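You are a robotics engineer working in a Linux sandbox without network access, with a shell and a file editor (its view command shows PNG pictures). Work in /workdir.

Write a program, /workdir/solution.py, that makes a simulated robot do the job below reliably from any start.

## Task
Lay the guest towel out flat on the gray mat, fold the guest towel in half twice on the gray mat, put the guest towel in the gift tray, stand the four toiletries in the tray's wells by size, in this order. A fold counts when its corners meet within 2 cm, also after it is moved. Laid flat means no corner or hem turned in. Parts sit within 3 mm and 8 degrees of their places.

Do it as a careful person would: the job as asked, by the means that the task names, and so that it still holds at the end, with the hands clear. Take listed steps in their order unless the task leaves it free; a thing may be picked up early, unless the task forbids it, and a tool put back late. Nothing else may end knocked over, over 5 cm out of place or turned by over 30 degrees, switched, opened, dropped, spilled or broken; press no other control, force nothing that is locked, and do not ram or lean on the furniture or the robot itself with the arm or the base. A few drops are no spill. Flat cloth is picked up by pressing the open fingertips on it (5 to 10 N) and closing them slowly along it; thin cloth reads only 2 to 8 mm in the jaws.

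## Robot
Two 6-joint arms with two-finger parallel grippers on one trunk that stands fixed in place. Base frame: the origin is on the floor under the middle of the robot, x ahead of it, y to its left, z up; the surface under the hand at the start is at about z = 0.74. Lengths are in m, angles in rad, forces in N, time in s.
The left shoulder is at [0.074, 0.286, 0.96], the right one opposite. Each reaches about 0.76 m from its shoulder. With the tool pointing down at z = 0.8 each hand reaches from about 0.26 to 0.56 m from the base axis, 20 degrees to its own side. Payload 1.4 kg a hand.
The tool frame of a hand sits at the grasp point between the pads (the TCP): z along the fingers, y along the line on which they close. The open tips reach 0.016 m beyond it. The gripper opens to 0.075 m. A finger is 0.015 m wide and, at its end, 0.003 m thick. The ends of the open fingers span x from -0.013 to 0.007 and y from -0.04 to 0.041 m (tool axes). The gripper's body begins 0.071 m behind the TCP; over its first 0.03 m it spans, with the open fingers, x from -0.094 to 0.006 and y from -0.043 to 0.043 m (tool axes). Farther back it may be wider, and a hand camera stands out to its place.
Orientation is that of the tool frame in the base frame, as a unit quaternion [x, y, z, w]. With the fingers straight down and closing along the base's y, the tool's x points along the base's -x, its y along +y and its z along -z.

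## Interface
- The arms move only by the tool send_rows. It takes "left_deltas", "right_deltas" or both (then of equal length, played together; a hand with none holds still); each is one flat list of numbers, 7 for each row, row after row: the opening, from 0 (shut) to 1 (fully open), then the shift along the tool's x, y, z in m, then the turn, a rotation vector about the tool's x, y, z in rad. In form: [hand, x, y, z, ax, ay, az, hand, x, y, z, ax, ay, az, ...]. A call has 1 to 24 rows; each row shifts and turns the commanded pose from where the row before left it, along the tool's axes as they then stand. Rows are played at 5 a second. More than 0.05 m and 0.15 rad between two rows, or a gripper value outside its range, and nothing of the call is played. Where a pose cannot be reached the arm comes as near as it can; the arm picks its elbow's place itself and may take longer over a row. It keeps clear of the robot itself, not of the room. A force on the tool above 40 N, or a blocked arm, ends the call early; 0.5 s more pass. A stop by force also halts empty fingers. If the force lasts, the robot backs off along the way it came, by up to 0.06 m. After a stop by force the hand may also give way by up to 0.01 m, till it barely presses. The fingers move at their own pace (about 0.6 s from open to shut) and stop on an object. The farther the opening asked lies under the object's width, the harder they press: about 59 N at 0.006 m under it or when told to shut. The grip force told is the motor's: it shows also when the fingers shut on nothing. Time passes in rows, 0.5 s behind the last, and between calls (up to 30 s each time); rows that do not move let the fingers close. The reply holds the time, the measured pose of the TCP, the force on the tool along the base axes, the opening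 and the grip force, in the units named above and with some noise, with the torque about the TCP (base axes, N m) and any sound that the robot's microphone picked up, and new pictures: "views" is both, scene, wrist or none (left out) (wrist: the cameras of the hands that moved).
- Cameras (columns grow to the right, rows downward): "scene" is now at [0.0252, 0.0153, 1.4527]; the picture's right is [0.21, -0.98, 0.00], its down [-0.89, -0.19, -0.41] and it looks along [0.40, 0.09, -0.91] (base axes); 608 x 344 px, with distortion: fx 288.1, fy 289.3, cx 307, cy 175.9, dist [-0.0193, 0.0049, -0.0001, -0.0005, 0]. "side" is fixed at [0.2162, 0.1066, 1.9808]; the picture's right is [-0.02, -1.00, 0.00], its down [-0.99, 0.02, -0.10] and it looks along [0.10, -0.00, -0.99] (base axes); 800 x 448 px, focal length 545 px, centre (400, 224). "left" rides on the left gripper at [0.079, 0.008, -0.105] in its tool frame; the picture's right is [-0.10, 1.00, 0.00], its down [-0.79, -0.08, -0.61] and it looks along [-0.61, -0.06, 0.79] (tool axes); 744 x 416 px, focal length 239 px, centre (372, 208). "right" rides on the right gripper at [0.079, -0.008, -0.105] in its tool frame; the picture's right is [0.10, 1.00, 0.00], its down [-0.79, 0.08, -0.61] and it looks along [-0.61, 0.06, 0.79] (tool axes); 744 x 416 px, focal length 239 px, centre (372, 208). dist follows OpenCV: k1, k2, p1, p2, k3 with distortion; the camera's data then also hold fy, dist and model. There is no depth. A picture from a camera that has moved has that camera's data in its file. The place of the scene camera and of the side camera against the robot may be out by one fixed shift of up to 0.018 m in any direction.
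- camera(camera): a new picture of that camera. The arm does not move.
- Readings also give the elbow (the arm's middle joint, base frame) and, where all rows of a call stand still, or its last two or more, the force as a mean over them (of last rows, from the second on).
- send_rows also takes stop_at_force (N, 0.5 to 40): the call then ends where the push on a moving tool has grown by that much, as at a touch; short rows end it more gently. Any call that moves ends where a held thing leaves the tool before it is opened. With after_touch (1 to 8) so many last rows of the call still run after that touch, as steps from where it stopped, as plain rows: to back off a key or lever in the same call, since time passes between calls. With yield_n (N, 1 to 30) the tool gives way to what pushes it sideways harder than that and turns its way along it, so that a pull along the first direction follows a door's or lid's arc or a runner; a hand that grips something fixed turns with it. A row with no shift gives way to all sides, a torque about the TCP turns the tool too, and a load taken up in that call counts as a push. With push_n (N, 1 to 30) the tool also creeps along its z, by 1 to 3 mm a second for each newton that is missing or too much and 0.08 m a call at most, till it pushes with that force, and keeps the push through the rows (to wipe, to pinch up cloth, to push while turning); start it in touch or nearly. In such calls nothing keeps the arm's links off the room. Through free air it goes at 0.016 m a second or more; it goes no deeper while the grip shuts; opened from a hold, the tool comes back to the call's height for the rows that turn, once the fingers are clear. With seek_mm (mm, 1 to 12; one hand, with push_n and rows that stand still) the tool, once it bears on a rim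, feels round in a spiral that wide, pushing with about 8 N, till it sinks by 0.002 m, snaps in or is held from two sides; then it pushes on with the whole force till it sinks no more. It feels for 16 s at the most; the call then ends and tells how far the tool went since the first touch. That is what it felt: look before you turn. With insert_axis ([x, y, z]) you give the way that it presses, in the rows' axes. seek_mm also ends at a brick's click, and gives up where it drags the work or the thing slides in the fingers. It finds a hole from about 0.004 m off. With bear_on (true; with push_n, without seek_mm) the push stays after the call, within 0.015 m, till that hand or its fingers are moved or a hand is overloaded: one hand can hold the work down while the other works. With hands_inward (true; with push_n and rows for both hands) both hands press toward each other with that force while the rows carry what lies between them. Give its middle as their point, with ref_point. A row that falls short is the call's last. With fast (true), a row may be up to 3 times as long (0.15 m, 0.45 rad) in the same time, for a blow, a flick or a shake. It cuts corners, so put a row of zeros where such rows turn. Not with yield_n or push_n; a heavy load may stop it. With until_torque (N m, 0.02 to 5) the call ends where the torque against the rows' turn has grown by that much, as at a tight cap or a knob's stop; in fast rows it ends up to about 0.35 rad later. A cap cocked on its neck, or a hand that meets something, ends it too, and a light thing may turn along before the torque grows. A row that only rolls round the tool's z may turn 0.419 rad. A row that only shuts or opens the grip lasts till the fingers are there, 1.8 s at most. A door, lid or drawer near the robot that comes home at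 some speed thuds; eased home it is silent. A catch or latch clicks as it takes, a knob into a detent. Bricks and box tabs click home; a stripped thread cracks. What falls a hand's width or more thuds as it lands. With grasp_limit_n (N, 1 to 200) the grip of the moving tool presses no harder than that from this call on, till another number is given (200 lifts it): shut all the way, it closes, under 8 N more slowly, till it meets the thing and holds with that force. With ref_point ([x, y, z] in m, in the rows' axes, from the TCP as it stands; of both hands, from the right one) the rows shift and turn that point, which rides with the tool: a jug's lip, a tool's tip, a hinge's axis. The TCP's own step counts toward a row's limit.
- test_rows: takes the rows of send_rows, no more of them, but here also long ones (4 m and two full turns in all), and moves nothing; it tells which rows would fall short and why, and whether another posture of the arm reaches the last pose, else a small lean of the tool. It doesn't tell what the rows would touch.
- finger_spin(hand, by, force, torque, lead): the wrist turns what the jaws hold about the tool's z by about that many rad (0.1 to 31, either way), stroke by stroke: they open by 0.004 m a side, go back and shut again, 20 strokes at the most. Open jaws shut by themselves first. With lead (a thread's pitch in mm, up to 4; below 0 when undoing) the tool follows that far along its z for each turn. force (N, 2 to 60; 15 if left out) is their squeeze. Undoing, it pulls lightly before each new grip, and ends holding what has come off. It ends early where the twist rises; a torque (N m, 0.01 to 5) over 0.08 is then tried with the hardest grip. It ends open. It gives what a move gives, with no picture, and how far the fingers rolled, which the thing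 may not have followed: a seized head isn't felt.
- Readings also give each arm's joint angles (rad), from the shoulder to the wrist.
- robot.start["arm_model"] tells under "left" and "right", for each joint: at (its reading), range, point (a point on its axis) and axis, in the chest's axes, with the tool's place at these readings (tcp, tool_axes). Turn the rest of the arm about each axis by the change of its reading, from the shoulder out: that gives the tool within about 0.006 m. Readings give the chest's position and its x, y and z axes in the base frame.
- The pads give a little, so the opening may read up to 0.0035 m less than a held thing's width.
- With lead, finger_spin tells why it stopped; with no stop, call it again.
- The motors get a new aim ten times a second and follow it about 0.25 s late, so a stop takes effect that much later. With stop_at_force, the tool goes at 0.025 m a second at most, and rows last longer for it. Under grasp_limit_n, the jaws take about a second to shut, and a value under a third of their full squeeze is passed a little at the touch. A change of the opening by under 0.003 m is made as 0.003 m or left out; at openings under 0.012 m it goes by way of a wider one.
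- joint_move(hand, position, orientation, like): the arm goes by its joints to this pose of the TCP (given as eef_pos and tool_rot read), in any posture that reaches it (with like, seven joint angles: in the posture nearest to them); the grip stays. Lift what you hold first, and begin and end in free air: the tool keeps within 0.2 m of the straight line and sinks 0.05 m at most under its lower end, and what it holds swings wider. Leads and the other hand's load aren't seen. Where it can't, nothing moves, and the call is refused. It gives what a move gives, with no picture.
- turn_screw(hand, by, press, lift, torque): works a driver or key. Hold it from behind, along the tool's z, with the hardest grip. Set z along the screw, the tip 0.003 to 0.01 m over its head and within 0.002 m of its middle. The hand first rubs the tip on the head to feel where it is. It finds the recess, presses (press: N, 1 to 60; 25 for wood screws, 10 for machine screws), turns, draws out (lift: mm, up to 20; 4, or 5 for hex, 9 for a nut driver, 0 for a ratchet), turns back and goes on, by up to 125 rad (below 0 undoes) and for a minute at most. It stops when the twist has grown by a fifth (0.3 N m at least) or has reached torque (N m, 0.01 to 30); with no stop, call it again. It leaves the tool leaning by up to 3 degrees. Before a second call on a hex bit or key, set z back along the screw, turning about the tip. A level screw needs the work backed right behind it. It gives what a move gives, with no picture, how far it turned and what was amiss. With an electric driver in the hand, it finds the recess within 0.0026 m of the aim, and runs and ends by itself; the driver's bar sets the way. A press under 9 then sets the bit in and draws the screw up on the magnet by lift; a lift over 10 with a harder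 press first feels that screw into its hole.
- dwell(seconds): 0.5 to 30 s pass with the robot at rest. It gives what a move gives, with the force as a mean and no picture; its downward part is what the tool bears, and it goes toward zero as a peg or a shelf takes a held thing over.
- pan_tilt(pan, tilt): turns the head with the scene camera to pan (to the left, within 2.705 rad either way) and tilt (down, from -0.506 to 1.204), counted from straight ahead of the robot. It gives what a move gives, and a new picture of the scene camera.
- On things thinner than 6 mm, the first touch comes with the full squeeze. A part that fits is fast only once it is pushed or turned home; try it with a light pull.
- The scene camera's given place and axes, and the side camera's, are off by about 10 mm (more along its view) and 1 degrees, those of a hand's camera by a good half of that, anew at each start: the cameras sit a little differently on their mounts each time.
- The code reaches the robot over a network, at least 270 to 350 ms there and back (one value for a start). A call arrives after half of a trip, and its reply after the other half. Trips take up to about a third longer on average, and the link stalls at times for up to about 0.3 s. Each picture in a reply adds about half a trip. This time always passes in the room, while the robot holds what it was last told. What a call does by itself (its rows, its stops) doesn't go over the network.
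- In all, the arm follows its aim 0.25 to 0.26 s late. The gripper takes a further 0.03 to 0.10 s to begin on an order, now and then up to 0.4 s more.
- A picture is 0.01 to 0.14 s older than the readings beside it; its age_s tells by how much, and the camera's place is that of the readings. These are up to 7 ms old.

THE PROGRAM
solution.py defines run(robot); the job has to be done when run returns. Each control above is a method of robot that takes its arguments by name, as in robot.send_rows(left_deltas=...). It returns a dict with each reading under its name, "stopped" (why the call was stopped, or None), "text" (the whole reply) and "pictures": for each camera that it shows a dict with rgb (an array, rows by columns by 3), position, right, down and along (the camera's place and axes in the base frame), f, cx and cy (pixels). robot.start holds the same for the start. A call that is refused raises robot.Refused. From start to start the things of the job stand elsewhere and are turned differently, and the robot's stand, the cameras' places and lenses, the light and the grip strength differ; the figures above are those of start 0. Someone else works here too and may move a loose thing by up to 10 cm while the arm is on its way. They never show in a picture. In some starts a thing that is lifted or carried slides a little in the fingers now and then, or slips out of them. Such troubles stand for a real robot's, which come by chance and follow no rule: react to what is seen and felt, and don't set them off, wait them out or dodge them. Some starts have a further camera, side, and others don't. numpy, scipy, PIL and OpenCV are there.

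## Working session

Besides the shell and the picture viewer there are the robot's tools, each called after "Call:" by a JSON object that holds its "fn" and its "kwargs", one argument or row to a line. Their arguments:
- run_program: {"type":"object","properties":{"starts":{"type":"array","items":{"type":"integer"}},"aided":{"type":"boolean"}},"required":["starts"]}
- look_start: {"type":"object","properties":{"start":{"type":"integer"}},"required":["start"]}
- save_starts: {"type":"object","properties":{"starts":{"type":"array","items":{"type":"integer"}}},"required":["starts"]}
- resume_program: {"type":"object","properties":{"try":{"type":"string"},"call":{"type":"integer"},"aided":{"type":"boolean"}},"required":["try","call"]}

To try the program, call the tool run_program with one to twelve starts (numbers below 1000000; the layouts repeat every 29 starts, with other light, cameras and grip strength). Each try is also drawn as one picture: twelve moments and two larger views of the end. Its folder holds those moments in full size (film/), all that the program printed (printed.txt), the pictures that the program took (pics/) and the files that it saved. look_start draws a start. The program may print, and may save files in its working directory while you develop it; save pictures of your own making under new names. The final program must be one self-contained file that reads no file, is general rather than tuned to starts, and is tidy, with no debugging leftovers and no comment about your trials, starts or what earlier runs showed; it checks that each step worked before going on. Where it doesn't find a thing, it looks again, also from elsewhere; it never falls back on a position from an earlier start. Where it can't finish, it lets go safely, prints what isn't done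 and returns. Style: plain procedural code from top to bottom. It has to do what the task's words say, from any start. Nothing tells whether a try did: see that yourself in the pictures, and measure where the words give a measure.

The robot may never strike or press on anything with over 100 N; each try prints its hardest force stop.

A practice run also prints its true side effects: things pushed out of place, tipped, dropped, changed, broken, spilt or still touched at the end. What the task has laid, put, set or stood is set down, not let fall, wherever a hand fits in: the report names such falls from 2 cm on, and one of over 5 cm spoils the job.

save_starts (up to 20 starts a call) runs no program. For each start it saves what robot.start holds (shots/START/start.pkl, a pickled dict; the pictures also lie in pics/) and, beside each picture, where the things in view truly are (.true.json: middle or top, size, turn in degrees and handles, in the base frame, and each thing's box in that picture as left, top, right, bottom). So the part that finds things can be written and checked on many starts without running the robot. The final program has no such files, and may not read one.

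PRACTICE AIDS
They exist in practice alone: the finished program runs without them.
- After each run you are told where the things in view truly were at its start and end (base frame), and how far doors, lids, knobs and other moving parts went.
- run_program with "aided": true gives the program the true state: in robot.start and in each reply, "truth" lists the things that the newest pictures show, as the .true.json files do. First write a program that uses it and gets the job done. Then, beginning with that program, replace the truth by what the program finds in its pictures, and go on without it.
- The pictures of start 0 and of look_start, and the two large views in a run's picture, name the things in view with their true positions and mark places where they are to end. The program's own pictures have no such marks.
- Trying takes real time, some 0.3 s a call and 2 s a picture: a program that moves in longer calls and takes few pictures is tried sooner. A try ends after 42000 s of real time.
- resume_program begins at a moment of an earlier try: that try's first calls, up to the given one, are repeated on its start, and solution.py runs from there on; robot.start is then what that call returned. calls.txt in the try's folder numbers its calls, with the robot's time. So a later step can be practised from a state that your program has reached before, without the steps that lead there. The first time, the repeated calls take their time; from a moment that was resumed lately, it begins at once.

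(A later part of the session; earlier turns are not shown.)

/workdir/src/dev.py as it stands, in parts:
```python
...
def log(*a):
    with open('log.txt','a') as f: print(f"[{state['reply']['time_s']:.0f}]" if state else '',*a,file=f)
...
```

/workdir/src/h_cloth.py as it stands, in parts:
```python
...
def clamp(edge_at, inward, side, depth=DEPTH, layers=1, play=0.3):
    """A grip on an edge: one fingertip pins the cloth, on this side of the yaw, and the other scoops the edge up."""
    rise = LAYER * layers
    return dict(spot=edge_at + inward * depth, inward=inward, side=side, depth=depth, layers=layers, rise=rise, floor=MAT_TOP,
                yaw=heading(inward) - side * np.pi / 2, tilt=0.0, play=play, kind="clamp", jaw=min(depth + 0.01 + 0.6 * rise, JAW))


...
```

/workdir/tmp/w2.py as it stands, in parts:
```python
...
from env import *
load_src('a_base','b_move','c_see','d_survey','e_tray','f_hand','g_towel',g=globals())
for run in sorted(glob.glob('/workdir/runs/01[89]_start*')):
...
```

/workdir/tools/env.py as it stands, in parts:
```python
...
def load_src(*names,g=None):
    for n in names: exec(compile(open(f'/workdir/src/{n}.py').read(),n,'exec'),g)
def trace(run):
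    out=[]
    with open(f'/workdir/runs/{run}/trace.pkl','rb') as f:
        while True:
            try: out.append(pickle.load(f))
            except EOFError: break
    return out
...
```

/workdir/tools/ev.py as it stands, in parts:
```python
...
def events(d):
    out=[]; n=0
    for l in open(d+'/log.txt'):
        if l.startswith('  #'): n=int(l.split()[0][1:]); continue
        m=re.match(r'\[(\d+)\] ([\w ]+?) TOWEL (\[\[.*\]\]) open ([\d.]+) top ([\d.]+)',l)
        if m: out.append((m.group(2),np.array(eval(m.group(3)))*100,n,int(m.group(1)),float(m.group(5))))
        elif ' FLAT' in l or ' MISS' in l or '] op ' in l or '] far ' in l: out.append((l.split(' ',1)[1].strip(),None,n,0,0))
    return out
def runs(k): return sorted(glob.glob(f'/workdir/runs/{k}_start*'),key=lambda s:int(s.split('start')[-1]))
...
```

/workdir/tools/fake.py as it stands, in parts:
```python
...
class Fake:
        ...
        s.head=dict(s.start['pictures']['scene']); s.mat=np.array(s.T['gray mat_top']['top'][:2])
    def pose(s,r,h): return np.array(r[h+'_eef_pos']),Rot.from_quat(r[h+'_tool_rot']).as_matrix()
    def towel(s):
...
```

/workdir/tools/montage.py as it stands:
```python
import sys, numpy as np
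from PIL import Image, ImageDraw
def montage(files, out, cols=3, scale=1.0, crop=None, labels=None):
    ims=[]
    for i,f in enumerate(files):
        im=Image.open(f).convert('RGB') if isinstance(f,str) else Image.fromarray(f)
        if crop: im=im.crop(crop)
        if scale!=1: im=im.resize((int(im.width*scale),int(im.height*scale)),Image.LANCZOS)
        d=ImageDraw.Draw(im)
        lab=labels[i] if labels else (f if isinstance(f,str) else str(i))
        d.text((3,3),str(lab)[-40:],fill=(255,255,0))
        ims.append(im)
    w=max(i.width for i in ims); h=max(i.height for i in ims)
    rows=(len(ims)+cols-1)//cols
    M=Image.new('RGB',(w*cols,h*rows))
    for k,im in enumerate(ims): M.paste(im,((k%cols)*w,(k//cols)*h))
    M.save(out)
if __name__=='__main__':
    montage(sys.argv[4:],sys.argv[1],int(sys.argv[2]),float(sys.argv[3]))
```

View /workdir/tmp/m.png

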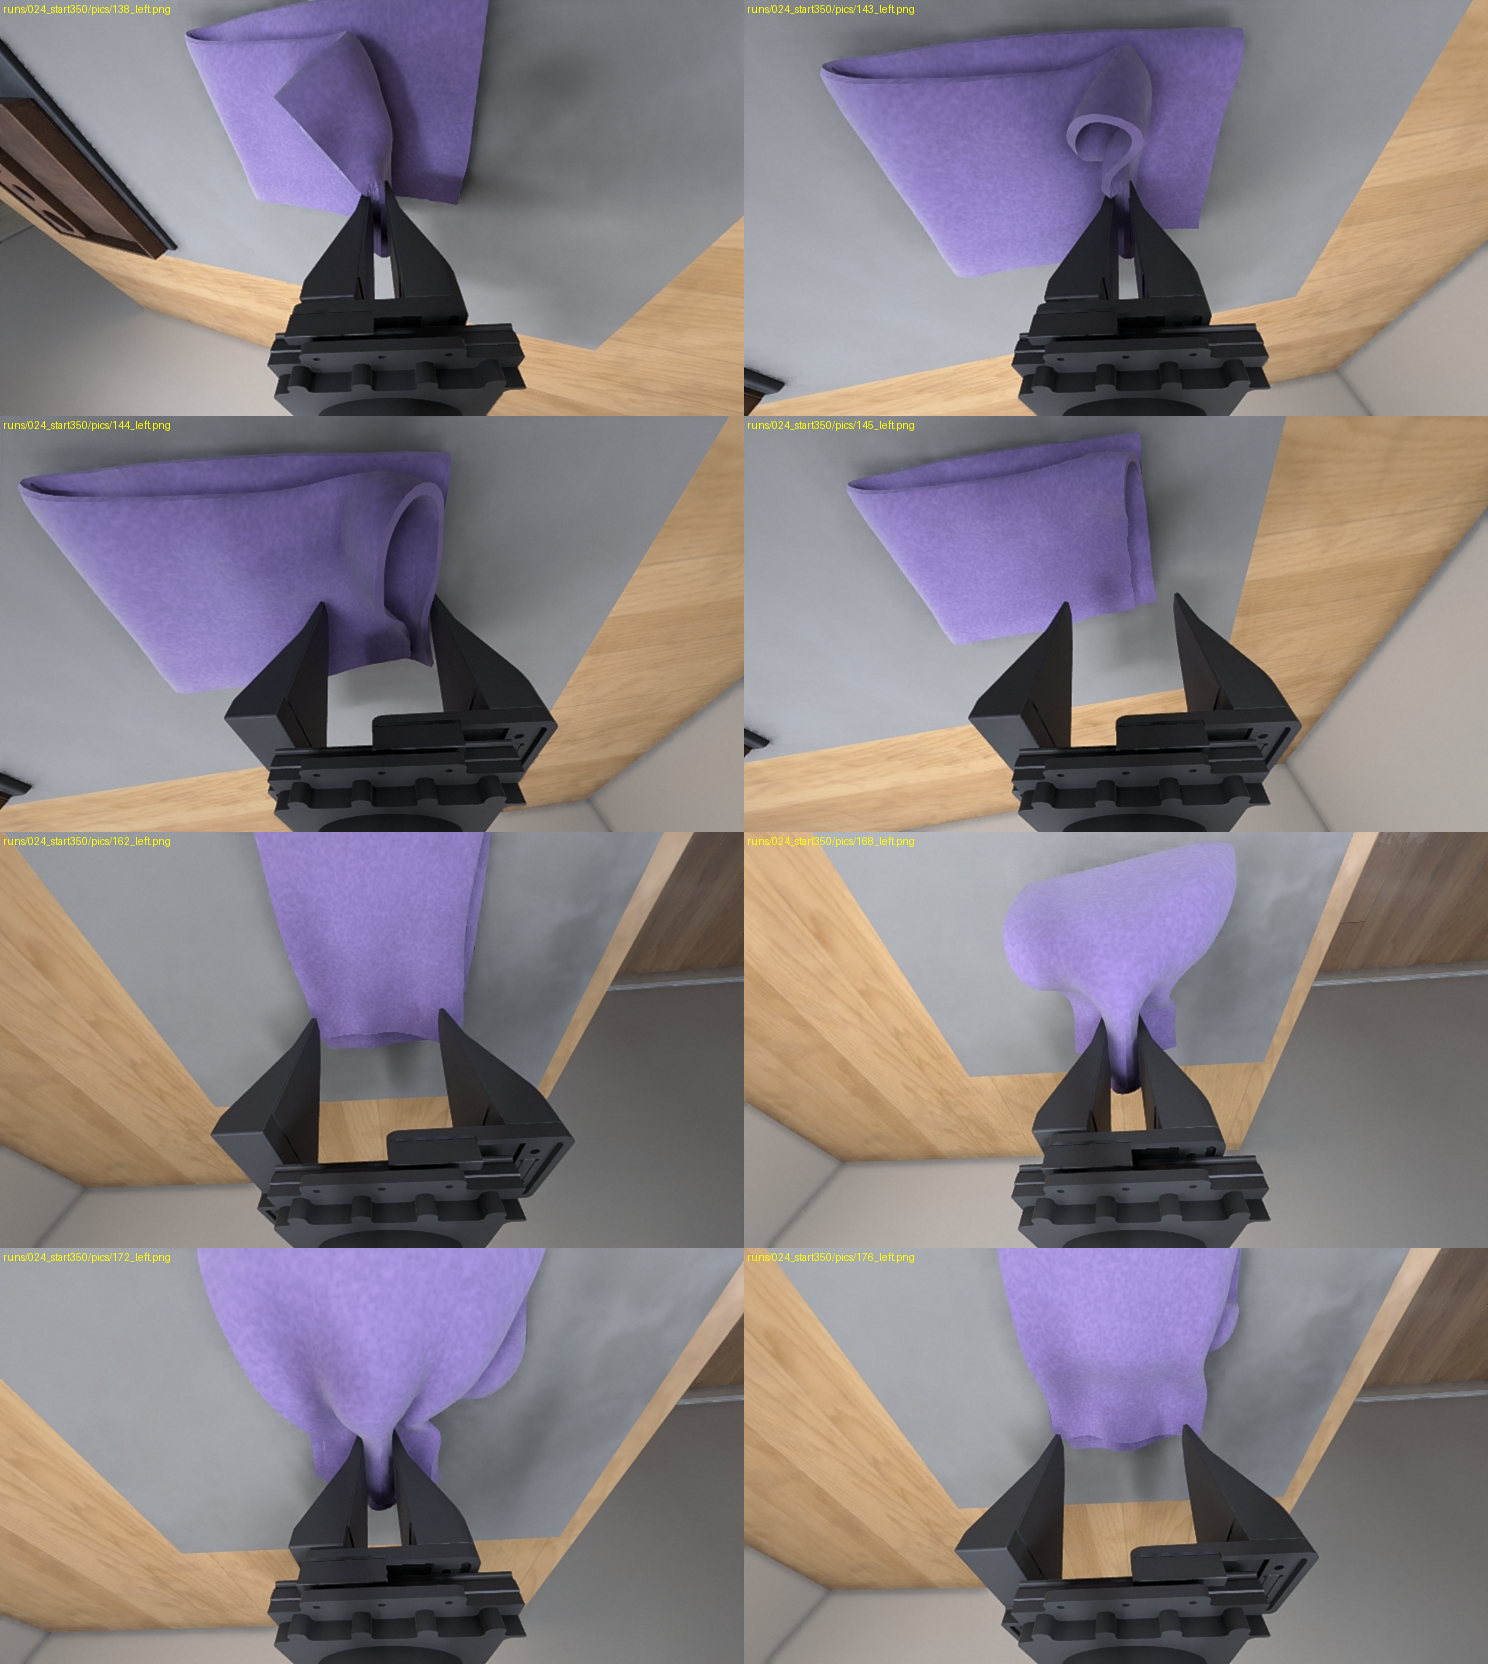

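```bash
cd /workdir; cat tools/env.py; cat > tmp/d1.py <<'E'
import sys; sys.path.insert(0,'tools')
from ev import *
from env import *
import re
for d in runs(sys.argv[1]):
    E=events(d); tags=[e[0] for e in E]
    if 'fold1' not in tags: continue
    c=E[tags.index('fold1')][1]; y=np.argsort(c[:,1]); R=y[:2][np.argsort(c[y[:2],2])]; L=y[2:][np.argsort(c[y[2:],2])]
    F=E[tags.index('FLAT'):tags.index('fold1')+1]
    lines=open(d+'/log.txt').read().split('FLAT')[1].split('\n')
    for h,(lo,u) in (('right',R),('left',L)):
        hov=[e[1] for e in F if e[0]=='hover']
        far=[l for l in lines if '] far '+h in l]
        est=[np.array(re.findall(r'-?\d+\.\d*',l.split(']')[1].split('[')[1]),float)*100 for l in far]
        x0=hov[-1][lo,0]
        st=[l for l in lines if '] set '+h in l][0]
        spot=np.array(st.split('[')[3].split(']')[0].split(),float)*100
        print(d.split('start')[-1],h[0],'est %+.1f'%(spot[0]+3.2-x0),'| lo',' '.join('%+.1f'%(c[lo,0]-x0) for c in hov[:-1]),'|',' '.join('%s lo%+.1f top(%+.1f z%.1f)'%(e[0][:4],e[1][lo,0]-x0,e[1][u,0]-x0,e[1][u,2]-74.13) for e in F if e[0] in('pinned','opened','lifted','patted')))
E
python tmp/d1.py 024
```

```text
import sys,os,glob,pickle,json,numpy as np
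sys.path.insert(0,'/workdir/tools')
from PIL import Image
from montage import montage
import viz
def load_src(*names,g=None):
    for n in names: exec(compile(open(f'/workdir/src/{n}.py').read(),n,'exec'),g)
def trace(run):
    out=[]
    with open(f'/workdir/runs/{run}/trace.pkl','rb') as f:
        while True:
            try: out.append(pickle.load(f))
            except EOFError: break
    return out
def full_reply(run,e):
    r=dict(e['reply']); r['pictures']={c:dict(p) for c,p in r['pictures'].items()}
    for c in list(r['pictures']):
        f=[x for x in e['files'] if x.endswith(f'_{c}.png')]
        if f: r['pictures'][c]['rgb']=np.array(Image.open(f'/workdir/runs/{run}/pics/{f[-1]}').convert('RGB')); r['pictures'][c]['file']=f[-1]
        else: del r['pictures'][c]
    return r
def things(reply):
    t=reply.get('truth') or []
    return {th['name']+('_top' if 'top' in th else ''):th for th in (t if isinstance(t,list) else t['things'])}
np.set_printoptions(precision=4,suppress=True,linewidth=200)
def draw_edges(g,view,rows,window=3,im=None):
    import cv2
    im=view['rgb'].copy() if im is None else im
    px,n,off,w,inv=g['find_edges'](view,rows,window)
    for p,o,ww,i in zip(px,off,w,inv):
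        if i>0: cv2.circle(im,tuple(p.round().astype(int)),1,(0,255,0) if ww>0.3 and abs(o)<1.5 else (255,255,0) if ww>0.3 else (255,0,0),-1)
    return im
350 r est -0.2 | lo +0.2 +0.2 +0.1 | pinn lo+0.7 top(-2.4 z1.1) open lo+0.5 top(+0.4 z1.7) lift lo-0.1 top(-0.2 z1.6) patt lo-1.0 top(-0.9 z1.2)
350 l est -0.1 | lo -0.4 -0.4 -0.1 | pinn lo+1.1 top(-2.8 z1.0) open lo+0.9 top(-0.8 z2.8) lift lo+3.6 top(+2.8 z1.7) patt lo+2.8 top(+2.2 z1.4)
381 r est -0.4 | lo +0.8 +0.4 +0.1 | pinn lo+0.8 top(-2.3 z1.1) open lo+0.8 top(+0.2 z1.2) lift lo+0.6 top(+0.2 z1.3) patt lo-0.4 top(-0.7 z1.1)
381 l est -1.6 | lo -2.2 -1.7 -1.0 | pinn lo+1.0 top(-4.0 z0.8) open lo+0.5 top(-4.4 z0.9) lift lo+2.6 top(+0.4 z1.7) patt lo+1.7 top(-0.4 z1.5)
412 r est -0.2 | lo +0.7 +0.5 +0.1 | pinn lo+1.1 top(-2.9 z1.9) open lo+1.6 top(+1.0 z1.8) lift lo+3.5 top(+3.0 z1.6) patt lo+2.4 top(+2.0 z1.2)
412 l est -0.9 | lo -2.0 -1.5 -0.9 | pinn lo+1.0 top(-3.5 z1.1) open lo+0.5 top(-1.3 z2.2) lift lo+0.7 top(-0.8 z1.7) patt lo-0.1 top(-1.5 z1.5)
474 r est -0.9 | lo +0.1 +0.1 +0.1 | pinn lo+3.1 top(-3.3 z4.0) open lo+2.7 top(+2.0 z0.8) lift lo+2.3 top(+1.6 z0.8) patt lo+1.5 top(+0.9 z0.8)
474 l est -0.6 | lo -0.4 -0.3 -0.3 | pinn lo+1.1 top(-2.6 z1.2) open lo+0.3 top(-0.8 z1.8) lift lo+4.1 top(+3.3 z0.9) patt lo+3.2 top(+2.5 z0.9)
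507 r est -0.6 | lo +0.2 +0.2 +0.1 | pinn lo+0.9 top(-3.0 z1.5) open lo+1.1 top(-1.3 z2.1) lift lo+3.2 top(+2.8 z1.0) patt lo+2.1 top(+1.8 z0.8)
507 l est -0.5 | lo -0.8 -0.8 -0.4 | pinn lo+1.1 top(-3.4 z0.9) open lo+0.7 top(-0.3 z1.2) lift lo+1.1 top(+0.2 z1.1) patt lo+0.4 top(-0.5 z1.1)
570 r est -0.4 | lo +0.6 +0.3 +0.1 | pinn lo+1.4 top(-2.7 z1.9) open lo+1.3 top(+0.7 z0.8) lift lo+3.6 top(+2.9 z0.8) patt lo+2.8 top(+2.2 z0.8)
570 l est -1.2 | lo -2.3 -1.6 -0.9 | pinn lo+1.1 top(-3.7 z1.1) open lo+0.5 top(-1.7 z2.2) lift lo+2.3 top(+0.6 z1.7) patt lo+1.7 top(+0.2 z1.3)
602 r est -0.7 | lo +0.8 +0.3 +0.1 | pinn lo+1.9 top(-2.7 z2.1) open lo+1.8 top(+0.2 z1.2) lift lo+1.8 top(+0.2 z1.0) patt lo+1.2 top(-0.6 z0.8)
602 l est -2.9 | lo -1.7 -0.7 -0.3 | pinn lo+0.9 top(-4.9 z1.0) open lo+0.5 top(-2.2 z2.0) lift lo+1.1 top(-1.6 z1.8) patt lo+0.4 top(-2.2 z1.4)
633 r est -0.2 | lo +0.3 +0.3 +0.2 | pinn lo+0.4 top(-2.4 z1.4) open lo+0.8 top(+0.7 z0.8) lift lo+0.3 top(+0.3 z0.8) patt lo-1.1 top(-1.0 z0.8)
633 l est -0.5 | lo -1.3 -1.0 -0.4 | pinn lo+0.7 top(-3.5 z1.0) open lo+0.1 top(-2.3 z2.3) lift lo+4.6 top(+3.6 z1.3) patt lo+4.0 top(+3.1 z1.3)
665 r est -0.5 | lo +0.8 +0.4 +0.0 | pinn lo+1.2 top(-2.4 z2.1) open lo+0.8 top(+0.3 z0.9) lift lo+2.4 top(+1.9 z0.8) patt lo+1.0 top(+0.7 z0.8)
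665 l est -1.3 | lo -2.3 -1.6 -0.7 | pinn lo+1.6 top(-3.3 z1.1) open lo+0.7 top(-1.7 z2.2) lift lo+4.9 top(+2.9 z1.8) patt lo+4.0 top(+2.2 z1.5)
695 r est -2.0 | lo +0.8 +0.6 +0.0 | pinn lo+0.8 top(-4.6 z0.9) open lo+1.1 top(-0.1 z1.5) lift lo-0.1 top(-1.0 z1.5) patt lo-0.7 top(-1.4 z1.3)
695 l est +0.0 | lo -0.4 -0.4 +0.0 | pinn lo+1.4 top(-2.8 z1.8) open lo+2.3 top(+2.1 z1.8) lift lo+6.7 top(+6.8 z1.0) patt lo+6.2 top(+6.5 z0.8)
```

```bash
cd /workdir; cat > tools/pf.py <<'E'
# pictures that go with tagged events: pf.py RUN tag,tag cam cols scale [after]
import sys,re; sys.path.insert(0,'/workdir/tools')
from montage import montage
files,labs=[],[]
for run in sys.argv[1].split(','):
    tags=sys.argv[2].split(','); last=[]; on=len(sys.argv)<7
    for l in open(f'/workdir/runs/{run}/log.txt'):
        if not on: on=sys.argv[6] in l; continue
        if l.startswith('  #'):
            f=re.findall(r"'(\d+_\w+\.png)'",l)
            if f: last=f
            continue
        m=re.match(r'\[(\d+)\] ([\w ]+?) TOWEL',l)
        if m and len(sys.argv)>7 and m.group(2)==sys.argv[7]: break
        if m and m.group(2).split()[0] in tags:
            for f in last:
                if any(c in f for c in sys.argv[3].split(',')): files.append(f'/workdir/runs/{run}/pics/{f}'); labs.append(f'{run[9:]} {m.group(2)} t{m.group(1)} {f}')
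montage(files,'/workdir/tmp/m.png',int(sys.argv[4]),float(sys.argv[5]),labels=labs); print(len(files))
E
python tools/pf.py 024_start381 hover,pinned,opened,lifted left,right 4 0.53 FLAT fold1
```

```text
14
```

View /workdir/tmp/m.png

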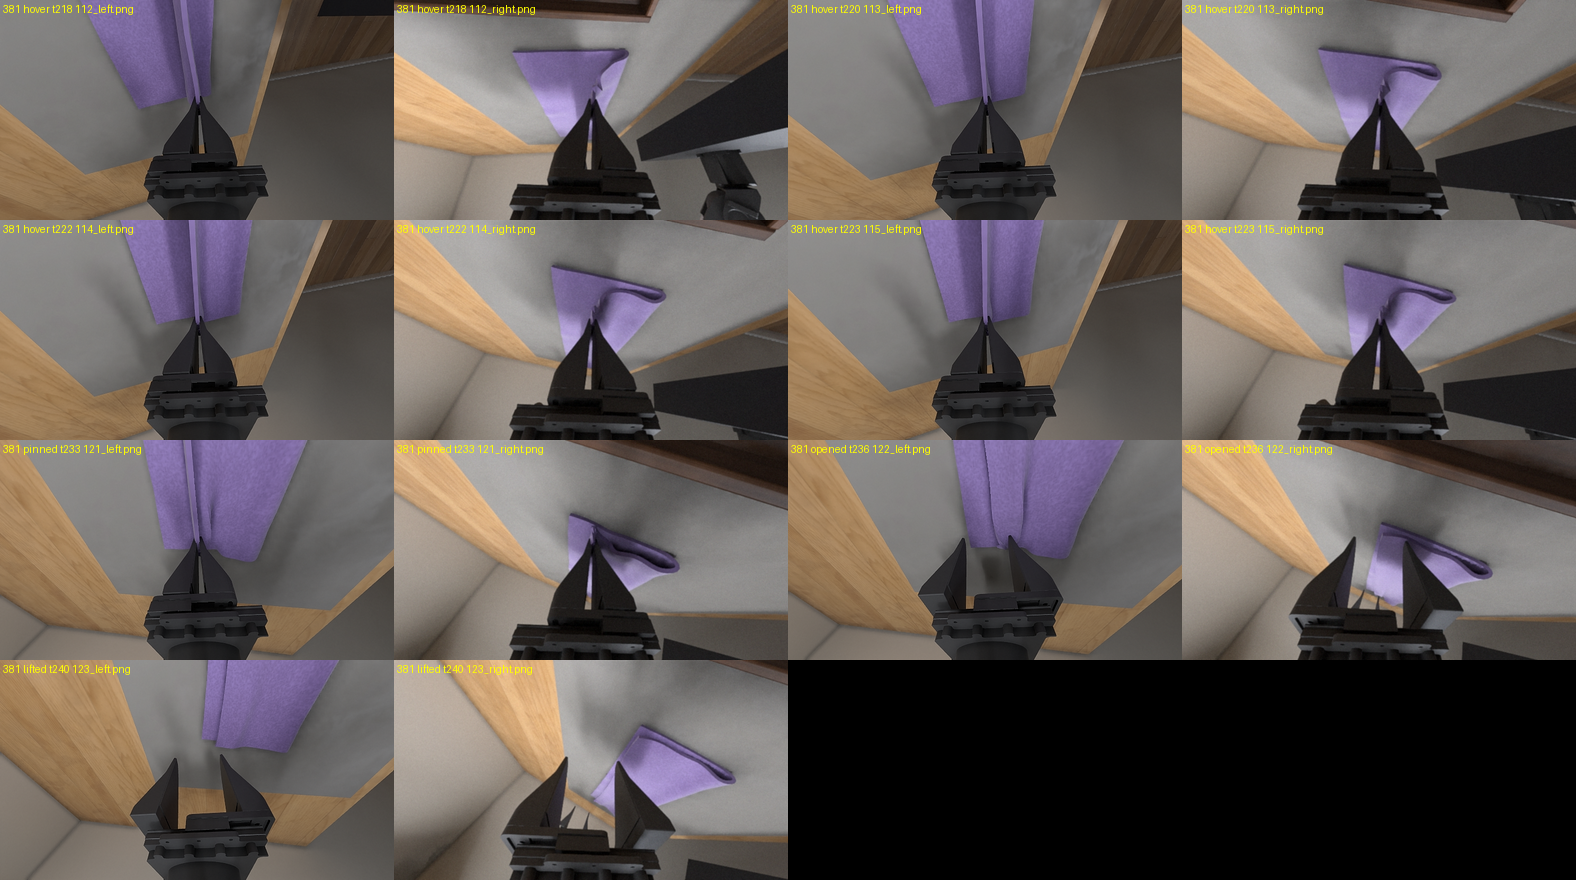

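```bash
cd /workdir; sed -n 1,60p tmp/src_ctx7/i_fold.py; head -5 tools/f1.py tools/f2.py tools/f3.py; python tools/f1.py 019 2>&1 | cut -c1-220 | head -40
```

```text
# ---------------------------------------------------------------- folding

def arc(grip, crease, radius, height):
    """The track that turns a gripped edge over a crease that lies so far inward of the grip."""
    return [hover(grip, crease + radius * run, height * z, cant)
            for run, z, cant in ((-0.6, 0.7, V["cant"] * 0.7), (0.0, 1.0, 0.0), (0.5, 0.8, -V["cant"] * 0.7))]


def mirrored(grip, edge_at, below):
    """The grip as it sets its edge down at a place, turned over, on so many layers."""
    return {**landing(edge_at, -grip["inward"], -grip["side"], grip["depth"], grip["layers"], MAT_TOP + LAYER * below), "tilt": grip["tilt"]}


def first_fold(rim):
    """Lift the near hem, which draws the far one within reach, and lay it on that."""
    near_left, near_right, far_right, far_left = corners_of(rim)
    along = unit(near_left - near_right)
    ahead, grips = -left_of(along), {}

    def track_of(grip):
        return [hover(grip, *stop) for stop in ((0.0, 0.03, 0.3), (-0.035, 0.14, 0.2), (-0.02, 0.1, 0.0), (0.015, 0.075, -0.3))]
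    for hand, corner in (("right", near_right), ("left", near_left)):
        grips[hand] = clamp(corner - SIDE[hand] * along * INSET, ahead, -1, V["depth1"], play=0.15)
        steady_tilt(hand, grips[hand], track_of)
    if not all(take(h, grip, rim) for h, grip in grips.items()):
        return False
    tracks = {h: track_of(grip) for h, grip in grips.items()}
    corners = {h: grip["spot"] + ahead * 0.11 + SIDE[h] * along * INSET for h, grip in grips.items()}
    for back, height in ((0.016, 0.05), (0.003, 0.025)):
        if not carry({h: track + track[-1:] for h, track in tracks.items()}, 0.025, "wrist"):
            return False
        tw("hover")
        landings = {}
        for hand, grip in grips.items():
            outward = SIDE[hand] * along
            corner = corner_near(seen(hand), corners[hand], ahead, outward)
            true = state["T"][[k for k in range(4) if state["T"][k, 2] < 0.752]]
            true = true[length(true[:, :2] - corners[hand]).argmin(), :2] if len(true) else corners[hand]
            log("far", hand, corners[hand], corner, true)
            corners[hand] = true - 0.003 * (ahead + outward) if corner is None or length(corner - true) > 0.012 else corner
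            landings[hand] = mirrored(grip, corners[hand] - outward * (INSET - 0.003) + along * V["glide"] - ahead * (0.05 - grip["depth"]), 1)
            log("landing", fit_turn(hand, landings[hand]))
        tracks = {h: [hover(end, back, height, 0.3)] for h, end in landings.items()}
    if not carry(tracks, 0.025):
        return False
    set_down(landings)
    return True


def second_fold(rim):
    """Lay the strip's right end on its left one."""
    near_left, near_right, far_right, far_left = corners_of(rim)
    along = unit(far_left - far_right)
    grip = clamp(far_right + unit(near_right - far_right) * V["from2"], along, 1, V["depth2"], 2, play=0.15)
    crease = length(far_left - far_right) / 2 - grip["depth"]

    def track_of(grip):
        return [hover(grip, 0.012, 0.035, V["cant"] * 0.8), *arc(grip, crease, crease - 0.02, V["high2"])]
==> tools/f1.py <==
# fold-1 table: lower/upper corner positions (cm, relative to the lower corner at the 2nd hover) at each tag
import sys,re,glob,os,numpy as np
np.set_printoptions(precision=1,suppress=True,linewidth=200)
for d in sorted(glob.glob(f'/workdir/runs/{sys.argv[1]}_start*'),key=lambda s:int(s.split('start')[-1])):
    L=open(d+'/log.txt').read().split('FLAT')

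==> tools/f2.py <==
# corners (bottom..top) relative to their mean: (along toward open end, across toward corner side, height) cm
import sys,re,glob,os,numpy as np,pickle
sys.path.insert(0,'/workdir/tools')
from env import trace,things
for d in sorted(glob.glob(f'/workdir/runs/{sys.argv[1]}_start*'),key=lambda s:int(s.split('start')[-1])):

==> tools/f3.py <==
# every truth between two tags: corners bottom..top (end fold), cm, relative to the bottom corner at the first tag
import sys,re,glob,os,numpy as np
sys.path.insert(0,'/workdir/tools')
from env import trace,things
for run in sys.argv[3:]:
86 R [41.1 20.9] hove(+0.0,+0.0) hove(+0.0,+0.0) over(+2.2,+0.8) pinn(+2.6,+0.8) open(+2.3,+1.5) fold(+2.3,+2.0) | top (-4.5,+0.3) (-4.3,+0.9) (+1.1,+1.9) gap [-1.2 -0.1  1.1] [-4.7, 0.55, 0.0]
86 L [40.5 58.4] hove(+0.0,+0.0) hove(+0.0,+0.0) over(+1.4,+0.5) pinn(+1.4,+0.5) open(+0.7,+1.3) fold(+1.0,+1.8) | top (-4.5,+0.4) (-4.2,+0.0) (+1.0,+0.8) gap [ 0.  -1.   0.6] [-4.7, 0.0, 0.0]
111 R [40.3 23. ] hove(+0.1,-0.1) hove(+0.0,+0.0) over(+0.5,+0.4) pinn(+0.8,+0.8) open(+0.4,+1.0) fold(+0.4,+1.0) | top (-4.9,+1.4) (+2.4,+2.9) (+2.4,+2.9) gap [2.  1.9 1.4] [1.56, 0.65, 0.0]
111 L [39.9 60.7] hove(-0.3,-0.2) hove(+0.0,+0.0) over(+0.8,+0.1) pinn(+0.9,+0.1) open(+0.5,+1.0) fold(+0.7,+1.0) | top (-4.5,+1.0) (-0.6,+2.4) (-0.2,+2.5) gap [-0.9  1.5  1. ] [1.56, 0.0, 0.0]
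118 R [42.1 14.8] hove(+0.0,+0.0) hove(+0.0,+0.0) over(+0.3,+0.0) pinn(+0.3,+0.0) open(+0.4,+0.2) fold(+0.4,+0.2) | top (-4.3,-0.4) (+0.7,+0.3) (+0.7,+0.3) gap [0.3 0.1 0.7] [-4.68, 0.35, 0.0]
118 L [39.2 52.3] hove(+0.0,+0.0) hove(+0.0,+0.0) over(+0.0,-0.1) pinn(+0.0,-0.1) open(-0.4,+0.2) fold(-0.3,+0.3) | top (-4.5,-1.5) (-0.6,-0.3) (-0.4,-0.3) gap [-0.1 -0.6  1.5] [-4.68, 0.0, 0.0]
149 R [42.1 18. ] hove(+0.0,+0.0) hove(+0.0,+0.0) over(+0.0,+0.2) pinn(+0.0,+0.2) open(+0.1,+0.3) fold(+0.1,+0.3) | top (-4.4,+1.1) (+0.2,+0.7) (+0.2,+0.7) gap [0.1 0.4 1.7] [-4.68, 0.45, 0.0]
149 L [40.7 55.6] hove(+0.0,+0.0) hove(+0.0,+0.0) over(+0.1,-0.1) pinn(+0.0,-0.1) open(-0.3,+0.2) fold(-0.2,+0.2) | top (-4.8,-1.0) (-0.7,-0.4) (-0.5,-0.3) gap [-0.3 -0.5  1.7] [-4.68, 0.0, 0.0]
191 R [43.4  9.4] hove(+0.0,+0.0) hove(+0.0,+0.0) over(+0.5,+0.4) pinn(+0.5,+0.5) open(+0.5,+1.0) fold(+0.5,+1.0) | top (-4.9,+0.8) (-0.2,+3.9) (+3.1,+2.6) gap [2.6 1.6 0.1] [1.54, 0.2, 0.0]
191 L [45.9 46.9] hove(-0.3,-0.1) hove(+0.0,+0.0) over(+0.4,+0.1) pinn(+0.4,+0.1) open(+0.5,+1.0) fold(+0.5,+1.0) | top (-4.9,+0.8) (+0.1,+1.8) (+0.2,+1.8) gap [-0.3  0.8  0.5] [1.54, 0.0, 0.0]
209 R [43.2 11. ] hove(+0.0,+0.0) hove(+0.0,+0.0) over(+1.6,+1.2) pinn(+1.7,+1.3) open(+0.9,+1.2) fold(+0.9,+1.2) | top (-4.3,+0.4) (-0.2,+0.0) (-0.2,+0.0) gap [-1.1 -1.2  1.6] [1.57, 0.25, 0.0]
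209 L [42.8 48.5] hove(+0.0,+0.0) hove(+0.0,+0.0) over(+2.6,-0.3) pinn(+2.8,-0.4) open(+3.2,+0.1) fold(+3.2,+0.1) | top (-4.4,-0.6) (+0.9,-2.0) (+3.7,-0.2) gap [ 0.5 -0.3  1.2] [1.57, 0.0, 0.0]
275 R [40.6 17.4] hove(+0.4,-0.5) hove(+0.0,+0.0) over(+1.4,+1.2) pinn(+1.4,+1.3) open(+0.6,+1.6) fold(+0.6,+1.6) | top (-4.6,+0.6) (-0.3,+1.3) (-0.3,+1.3) gap [-0.9 -0.3  1.4] [1.57, 0.4, 0.0]
275 L [40.6 54.8] hove(-0.8,-0.6) hove(+0.0,+0.0) over(+2.2,+0.1) pinn(+2.3,+0.1) open(+1.9,+0.9) fold(+1.9,+0.9) | top (-4.5,+0.4) (-2.0,-0.8) (-0.6,+1.4) gap [-2.5  0.5  1.5] [1.57, 0.0, 0.0]
309 R [44.7 13.7] hove(+0.0,+0.0) hove(+0.0,+0.0) over(+0.2,+0.3) pinn(+0.8,+0.8) open(+0.6,+1.4) fold(+0.5,+1.5) | top (-4.5,-0.3) (+1.6,+1.9) (+1.5,+1.9) gap [1.  0.4 0.6] [-4.67, 0.35, 0.0]
309 L [43.2 51.2] hove(+0.0,+0.0) hove(+0.0,+0.0) over(+2.7,-1.0) pinn(+2.9,-0.9) open(+2.5,+0.3) fold(+2.9,+0.5) | top (-4.6,-1.1) (-1.5,+0.0) (-0.5,+0.4) gap [-3.4 -0.1  3.2] [-4.67, 0.0, 0.0]
341 R [41.7 10.2] hove(+0.0,+0.0) hove(+0.0,+0.0) over(-0.3,-0.1) pinn(-0.5,-0.1) open(-0.5,+0.2) fold(-0.6,+0.2) | top (-4.6,+0.0) (+0.2,+0.1) (+0.0,+0.1) gap [ 0.6 -0.1  2.1] [-4.7, 0.15, 0.0]
341 L [40.  47.4] hove(+0.0,+0.0) hove(+0.0,+0.0) over(+3.1,-0.4) pinn(+3.2,-0.5) open(+3.6,-0.3) fold(+3.6,-0.3) | top (-4.6,-0.7) (+1.1,-2.1) (+3.3,-0.4) gap [-0.3 -0.1  1.2] [-4.7, 0.0, 0.0]
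369 R [43.3 21.3] hove(+0.0,+0.0) hove(+0.0,+0.0) over(+0.3,+0.2) pinn(+0.6,+0.8) open(+1.3,+0.6) fold(+1.2,+0.6) | top (-4.9,+0.4) (-4.7,+1.2) (-5.1,+1.2) gap [-6.3  0.6  1.3] [-4.69, 0.65, 0.0]
369 L [43.6 58.6] hove(+0.0,+0.0) hove(+0.0,+0.0) over(+2.3,-0.1) pinn(+2.4,-0.3) open(+2.2,+0.3) fold(+2.3,+0.3) | top (-4.3,+0.3) (-4.8,+0.9) (-6.2,+1.1) gap [-8.5  0.8  1.6] [-4.69, 0.0, 0.0]
```

```bash
cd /workdir; cat > tmp/d2.py <<'E'
import sys; sys.path.insert(0,'tools')
from ev import *
from env import *
g={}; load_src('a_base','b_move','c_see','d_survey','f_hand',g=g)
for d in runs(sys.argv[1])[:int(sys.argv[2])]:
    E=events(d); tags=[e[0] for e in E]
    if 'fold1' not in tags: continue
    c=E[tags.index('fold1')][1]; y=np.argsort(c[:,1]); R=y[:2][np.argsort(c[y[:2],2])]; L=y[2:][np.argsort(c[y[2:],2])]
    F=E[tags.index('FLAT'):tags.index('fold1')+1]
    hov=[e for e in F if e[0]=='hover']; n0=hov[0][2]; n1=[e for e in F if e[0]=='lifted'][0][2]
    tr=trace(os.path.basename(d))
    for h,(lo,u) in (('right',R),('left',L)):
        x0=hov[-1][1][lo,0]; out=[]
        for e in tr:
            if n0<=e['n']<=n1 and h+'_eef_pos' in e['reply']:
                g['state'].update(error=e['st']['error'],reply=e['reply']); t=g['fingertip'](h)*100
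                ev=[q for q in F if q[1] is not None and q[2]==e['n']]
                out.append('(%+.1f z%.1f%s)'%(t[0]-x0,t[2]-74.13,' LO%+.1f T%+.1f'%(ev[0][1][lo,0]-x0,ev[0][1][u,0]-x0) if ev else ''))
        print(d.split('start')[-1],h[0],' '.join(out))
E
python tmp/d2.py 024 9
```

```text
350 r (-9.6 z7.2 LO+0.2 T-9.3) (-7.2 z4.3 LO+0.2 T-6.9) (-6.4 z3.9 LO+0.1 T-6.2) (-4.6 z4.2 LO+0.0 T-4.4) (-4.4 z1.3) (-3.7 z1.4) (-2.9 z2.6) (-2.9 z2.1) (-2.6 z1.0 LO+0.7 T-2.4) (-0.3 z1.0 LO+0.5 T+0.4) (+3.3 z7.4 LO-0.1 T-0.2)
350 l (-8.4 z7.2 LO-0.4 T-8.4) (-7.3 z4.5 LO-0.4 T-7.2) (-4.9 z4.4 LO-0.1 T-4.7) (-3.2 z4.5 LO+0.0 T-3.1) (-4.3 z1.8) (-3.6 z1.7) (-2.7 z2.1) (-2.8 z2.1) (-2.7 z1.1 LO+1.1 T-2.8) (-0.4 z1.1 LO+0.9 T-0.8) (+3.9 z7.5 LO+3.6 T+2.8)
381 r (-9.5 z7.1 LO+0.8 T-8.8) (-7.6 z4.2 LO+0.4 T-7.0) (-6.0 z4.4 LO+0.1 T-5.5) (-5.8 z4.4 LO+0.0 T-5.3) (-4.3 z1.2) (-3.7 z1.4) (-2.9 z2.7) (-3.2 z2.4) (-2.9 z1.1 LO+0.8 T-2.3) (-0.5 z1.7 LO+0.8 T+0.2) (+2.7 z8.0 LO+0.6 T+0.2)
381 l (-11.7 z7.3 LO-2.2 T-11.4) (-9.1 z4.5 LO-1.7 T-8.8) (-6.9 z4.5 LO-1.0 T-6.5) (-5.3 z4.6 LO+0.0 T-5.0) (-5.6 z1.8) (-5.1 z1.7) (-4.0 z2.2) (-4.2 z2.0) (-4.2 z1.0 LO+1.0 T-4.0) (-2.1 z1.3 LO+0.5 T-4.4) (+2.1 z7.3 LO+2.6 T+0.4)
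412 r (-9.6 z7.5 LO+0.7 T-9.3) (-7.5 z4.5 LO+0.5 T-7.3) (-6.4 z4.0 LO+0.1 T-6.3) (-5.1 z4.4 LO+0.0 T-5.1) (-4.0 z1.4) (-3.5 z1.7) (-3.0 z2.7) (-3.0 z2.1) (-2.9 z1.0 LO+1.1 T-2.9) (-0.4 z1.7 LO+1.6 T+1.0) (+3.0 z8.2 LO+3.5 T+3.0)
412 l (-10.0 z7.2 LO-2.0 T-10.0) (-8.6 z4.3 LO-1.5 T-8.7) (-6.2 z4.3 LO-0.9 T-6.2) (-4.1 z4.3 LO+0.0 T-4.2) (-5.0 z1.7) (-4.8 z1.5) (-3.0 z2.0) (-3.3 z2.2) (-3.2 z1.2 LO+1.0 T-3.5) (-1.3 z1.1 LO+0.5 T-1.3) (+3.0 z7.5 LO+0.7 T-0.8)
474 r (-10.2 z7.3 LO+0.1 T-9.1) (-8.3 z4.8 LO+0.1 T-7.8) (-8.1 z4.6 LO+0.1 T-7.6) (-7.9 z4.7 LO+0.0 T-7.5) (-4.5 z1.5) (-4.0 z1.8) (-3.7 z3.1) (-3.7 z2.8) (-3.3 z1.8 LO+3.1 T-3.3) (-0.8 z1.8 LO+2.7 T+2.0) (+2.5 z8.1 LO+2.3 T+1.6)
474 l (-9.9 z7.3 LO-0.4 T-9.2) (-7.8 z4.5 LO-0.3 T-7.1) (-5.8 z4.7 LO-0.3 T-5.2) (-4.2 z4.6 LO+0.0 T-3.6) (-4.4 z1.6) (-4.1 z1.6) (-3.1 z2.2) (-3.4 z1.8) (-3.1 z1.0 LO+1.1 T-2.6) (-1.2 z1.1 LO+0.3 T-0.8) (+2.6 z7.3 LO+4.1 T+3.3)
507 r (-8.5 z7.1 LO+0.2 T-8.3) (-7.5 z4.2 LO+0.2 T-7.1) (-5.6 z4.2 LO+0.1 T-5.2) (-5.7 z4.2 LO+0.0 T-5.3) (-3.7 z1.8) (-3.9 z1.3) (-3.1 z2.4) (-3.1 z2.6) (-3.2 z1.2 LO+0.9 T-3.0) (-0.8 z1.2 LO+1.1 T-1.3) (+3.2 z8.0 LO+3.2 T+2.8)
507 l (-8.8 z7.4 LO-0.8 T-8.6) (-8.0 z4.5 LO-0.8 T-7.9) (-5.6 z4.5 LO-0.4 T-5.6) (-3.9 z4.5 LO+0.0 T-3.9) (-4.1 z1.7) (-3.9 z1.6) (-2.9 z2.1) (-3.2 z2.0) (-3.2 z1.0 LO+1.1 T-3.4) (-1.2 z1.0 LO+0.7 T-0.3) (+3.1 z7.5 LO+1.1 T+0.2)
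570 r (-10.6 z7.5 LO+0.6 T-10.0) (-7.3 z4.6 LO+0.3 T-7.1) (-5.4 z4.7 LO+0.1 T-5.2) (-5.5 z4.8 LO+0.0 T-5.2) (-4.0 z1.5) (-3.5 z1.7) (-3.2 z2.7) (-3.1 z2.1) (-2.9 z0.7 LO+1.4 T-2.7) (-0.7 z1.6 LO+1.3 T+0.7) (+2.7 z7.9 LO+3.6 T+2.9)
570 l (-10.8 z7.3 LO-2.3 T-10.6) (-8.9 z4.4 LO-1.6 T-8.6) (-6.3 z4.4 LO-0.9 T-6.0) (-4.6 z4.3 LO+0.0 T-4.3) (-5.8 z1.7) (-5.0 z1.7) (-3.5 z2.0) (-4.0 z2.2) (-3.7 z1.1 LO+1.1 T-3.7) (-1.7 z1.2 LO+0.5 T-1.7) (+2.6 z7.6 LO+2.3 T+0.6)
602 r (-10.5 z7.0 LO+0.8 T-9.4) (-7.7 z4.2 LO+0.3 T-6.8) (-6.1 z3.9 LO+0.1 T-5.2) (-6.5 z3.6 LO+0.0 T-5.6) (-4.4 z0.9) (-3.7 z1.1) (-3.5 z2.4) (-3.5 z2.1) (-3.3 z1.1 LO+1.9 T-2.7) (-1.0 z1.8 LO+1.8 T+0.2) (+2.0 z8.0 LO+1.8 T+0.2)
602 l (-12.6 z7.1 LO-1.7 T-11.7) (-9.6 z4.4 LO-0.7 T-8.6) (-7.4 z4.3 LO-0.3 T-6.5) (-6.1 z4.4 LO+0.0 T-5.2) (-7.1 z1.7) (-6.8 z1.6) (-4.8 z2.1) (-5.6 z1.9) (-5.6 z0.9 LO+0.9 T-4.9) (-3.5 z1.0 LO+0.5 T-2.2) (+0.5 z7.5 LO+1.1 T-1.6)
```

```bash
cd /workdir; sed -n 60,140p tmp/src_ctx7/i_fold.py; python - <<'E'
import json,glob,numpy as np
for n in range(29):
    T={}
    for f in glob.glob(f'shots/{n}/pics/*.true.json'):
        t=json.load(open(f))
        for th in (t if isinstance(t,list) else t['things']): T[th['name']+('_top' if 'top' in th else '')]=th
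    c=T.get('gift tray_top'); y=T.get('gift tray'); m=[v for k,v in T.items() if 'mat' in k]
    if c:
        p=np.array(c['top'][:2]); d=p-[0.06,0.3]
        print(n,p,'yaw',y['yaw'],'rL %.2f'%np.hypot(*d),'bear %.0f'%np.degrees(np.arctan2(d[1],d[0])),'rR %.2f'%np.hypot(*(p-[0.06,-0.3])),'mat',(m[0].get('centre') or m[0].get('top'))[:2],m[0]['yaw'])
    else: print(n,'none')
E
```

```text
        return [hover(grip, 0.012, 0.035, V["cant"] * 0.8), *arc(grip, crease, crease - 0.02, V["high2"])]
    log("fold2", steady_tilt("left", grip, track_of))
    end = mirrored(grip, far_left + unit(near_left - far_left) * V["from2"] - along * V["short2"], 2)
    fit_turn("left", end)
    if not take("left", grip, rim):
        return False
    for k, stop in enumerate(track_of(grip)):
        if not carry({"left": [stop]}, 0.025, DEV_BOTH if k == 2 else None):
            return False
        if k == 2: tw("arc")
    if not carry({"left": [hover(end, 0.005, 0.045, 0.3)]}, 0.025, DEV_BOTH):
        return False
    tw("hover2")
    set_down({"left": end})
    return True


def middle_fold(rim):
    """Lift the strip by its middle, so that both halves hang together, and lay them down."""
    corners = corners_of(rim)
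    near_left, near_right, far_right, far_left = corners
    along = unit(far_left + near_left - far_right - near_right)
    grip = nip((far_left + far_right) / 2 + left_of(along) * V["from2"], along, 1, 0.06, 2)
    if not take("left", grip, rim):
        return False
    hang = LONG / 2 - 0.028
    end = landing(grip["spot"] - along * 0.11 + left_of(along) * 0.02, along, 1, 0.035, 4)
    log("fold2", steady_tilt("left", end, lambda grip: laying(grip, hang, 0.04)))
    if not carry({"left": [hover(grip, 0.0, z, 0.0) for z in (0.1, 0.21, 0.21)]}, 0.03, DEV_BOTH):
        return False
    tw("lifted2")
    track = laying(end, hang, 0.04)
    if not carry({"left": track[:1] * 4}, 0.03) or not carry({"left": track}, 0.022):
        return False
    set_down({"left": end})
    return True


def move_to_tray(rim, how, tray=True):
    """Take all four layers by their open end, and lay the towel into the tray."""
    corners = corners_of(rim)
    near_left, near_right, far_right, far_left = corners
    inward = unit(far_right + near_right - far_left - near_left)
    edge_at = far_left + unit(near_left - far_left) * V["from3"]
    grip = nip(edge_at + inward * 0.05, inward, -1, JAW, 4) if how == "nip" else clamp(edge_at, inward, -1, 0.058, 4, play=0.15)
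    if how == "crease":
        inward = -inward
        grip = clamp((far_right + near_right) / 2, inward, 1, 0.055, 4, play=0.15)
    side = grip["side"]
    to_middle = in_frame(corners.mean(0), np.append(grip["spot"], heading(inward)))
    hang, options = LONG / 2 - 0.06, []
    for lie in state["tray"][2] + np.array([0.5, -0.5]) * np.pi if tray else [heading(inward)]:
        middle = from_frame([(STRIP - TRAY_HALF[0] + WALL) / 2, 0.0], state["tray"]) if tray else corners.mean(0)
        spot, floor = from_frame(-to_middle + [0.005, 0], np.append(middle, lie)), FLOOR if tray else MAT_TOP
        end = nip(spot, ray(lie), side, JAW, 4, floor) if how == "nip" else landing(spot - ray(lie) * grip["depth"], ray(lie), side, grip["depth"], 4, floor, 0.1)
        options.append((steady_tilt("left", end, lambda grip: laying(grip, hang, 0.01)), end))
    log("into", how, [(round(c, 2), l["turn"], l["spot"]) for c, l in options])
    end = min(options, key=lambda option: option[0])[1]
    if not take("left", grip, rim):
        return False
    lean = 0.3 if how == "nip" else 0.6
    lift = [hover(grip, *stop) for stop in ((0.005, 0.04, lean), (0.04, 0.1, 0.7 * lean), (0.09, 0.16, 0.2), (0.11, 0.22, 0.0))]
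    if not carry({"left": lift}, 0.03, DEV_BOTH):
        return False
    tw("lifted4")
    track = laying(end, hang, 0.01)
    start, first, (top, wish) = aimed_tip("left"), aimed_angles("left"), track[0]
    last = unwound("left", top, wish)
    if tray and not carry({"left": [(start + (at(top, 0.98) - start) * t, first + (last - first) * t) for t in (0.25, 0.5, 0.75, 1)]}, 0.04):
        return False
    if not carry({"left": track[:1] * 4}, 0.03) or not carry({"left": track}, 0.022):
        return False
    set_down({"left": end})
    return True
0 [ 0.401 -0.074] yaw -90.0 rL 0.51 bear -48 rR 0.41 mat [0.371, 0.19] -90.0
1 [0.401 0.048] yaw -90.0 rL 0.42 bear -36 rR 0.49 mat [0.371, 0.19] -90.0
2 [0.454 0.001] yaw -93.0 rL 0.49 bear -37 rR 0.50 mat [0.421, 0.24] -90.0
3 [ 0.452 -0.006] yaw -87.0 rL 0.50 bear -38 rR 0.49 mat [0.421, 0.24] -90.0
4 [ 0.389 -0.006] yaw 2.0 rL 0.45 bear -43 rR 0.44 mat [0.371, 0.24] -90.0
5 [0.447 0.031] yaw -90.0 rL 0.47 bear -35 rR 0.51 mat [0.421, 0.29] -90.0
6 [ 0.501 -0.024] yaw -90.0 rL 0.55 bear -36 rR 0.52 mat [0.471, 0.24] -90.0
7 [ 0.401 -0.074] yaw -90.0 rL 0.51 bear -48 rR 0.41 mat [0.371, 0.19] -90.0
8 [0.401 0.026] yaw -90.0 rL 0.44 bear -39 rR 0.47 mat [0.371, 0.29] -90.0
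9 [ 0.401 -0.074] yaw -90.0 rL 0.51 bear -48 rR 0.41 mat [0.371, 0.19] -90.0
10 [0.505 0.07 ] yaw 178.0 rL 0.50 bear -27 rR 0.58 mat [0.371, 0.24] -90.0
11 [ 0.501 -0.024] yaw -90.0 rL 0.55 bear -36 rR 0.52 mat [0.471, 0.24] -90.0
12 [0.396 0.039] yaw -83.0 rL 0.43 bear -38 rR 0.48 mat [0.321, 0.19] -90.0
13 [ 0.401 -0.024] yaw -90.0 rL 0.47 bear -44 rR 0.44 mat [0.371, 0.24] -90.0
14 [0.451 0.026] yaw -90.0 rL 0.48 bear -35 rR 0.51 mat [0.421, 0.29] -90.0
15 [0.501 0.076] yaw -90.0 rL 0.49 bear -27 rR 0.58 mat [0.471, 0.34] -90.0
16 [ 0.526 -0.1  ] yaw -178.0 rL 0.61 bear -41 rR 0.51 mat [0.421, 0.14] -90.0
17 [ 0.494 -0.022] yaw -90.0 rL 0.54 bear -37 rR 0.52 mat [0.471, 0.24] -90.0
18 [0.541 0.047] yaw -173.0 rL 0.54 bear -28 rR 0.59 mat [0.471, 0.24] -90.0
19 [ 0.494 -0.005] yaw -89.0 rL 0.53 bear -35 rR 0.52 mat [0.471, 0.24] -90.0
20 [ 0.501 -0.024] yaw -90.0 rL 0.55 bear -36 rR 0.52 mat [0.471, 0.24] -90.0
21 [0.525 0.072] yaw -103.0 rL 0.52 bear -26 rR 0.60 mat [0.471, 0.24] -90.0
22 [ 0.531 -0.049] yaw -90.0 rL 0.59 bear -37 rR 0.53 mat [0.421, 0.14] -90.0
23 [ 0.401 -0.024] yaw -90.0 rL 0.47 bear -44 rR 0.44 mat [0.371, 0.24] -90.0
24 [0.446 0.089] yaw -90.0 rL 0.44 bear -29 rR 0.55 mat [0.421, 0.34] -90.0
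25 [0.487 0.047] yaw -155.0 rL 0.50 bear -31 rR 0.55 mat [0.371, 0.24] -90.0
26 [ 0.451 -0.024] yaw -90.0 rL 0.51 bear -40 rR 0.48 mat [0.421, 0.24] -90.0
27 [0.451 0.026] yaw -90.0 rL 0.48 bear -35 rR 0.51 mat [0.421, 0.29] -90.0
28 [0.486 0.023] yaw 168.0 rL 0.51 bear -33 rR 0.53 mat [0.371, 0.24] -90.0
```

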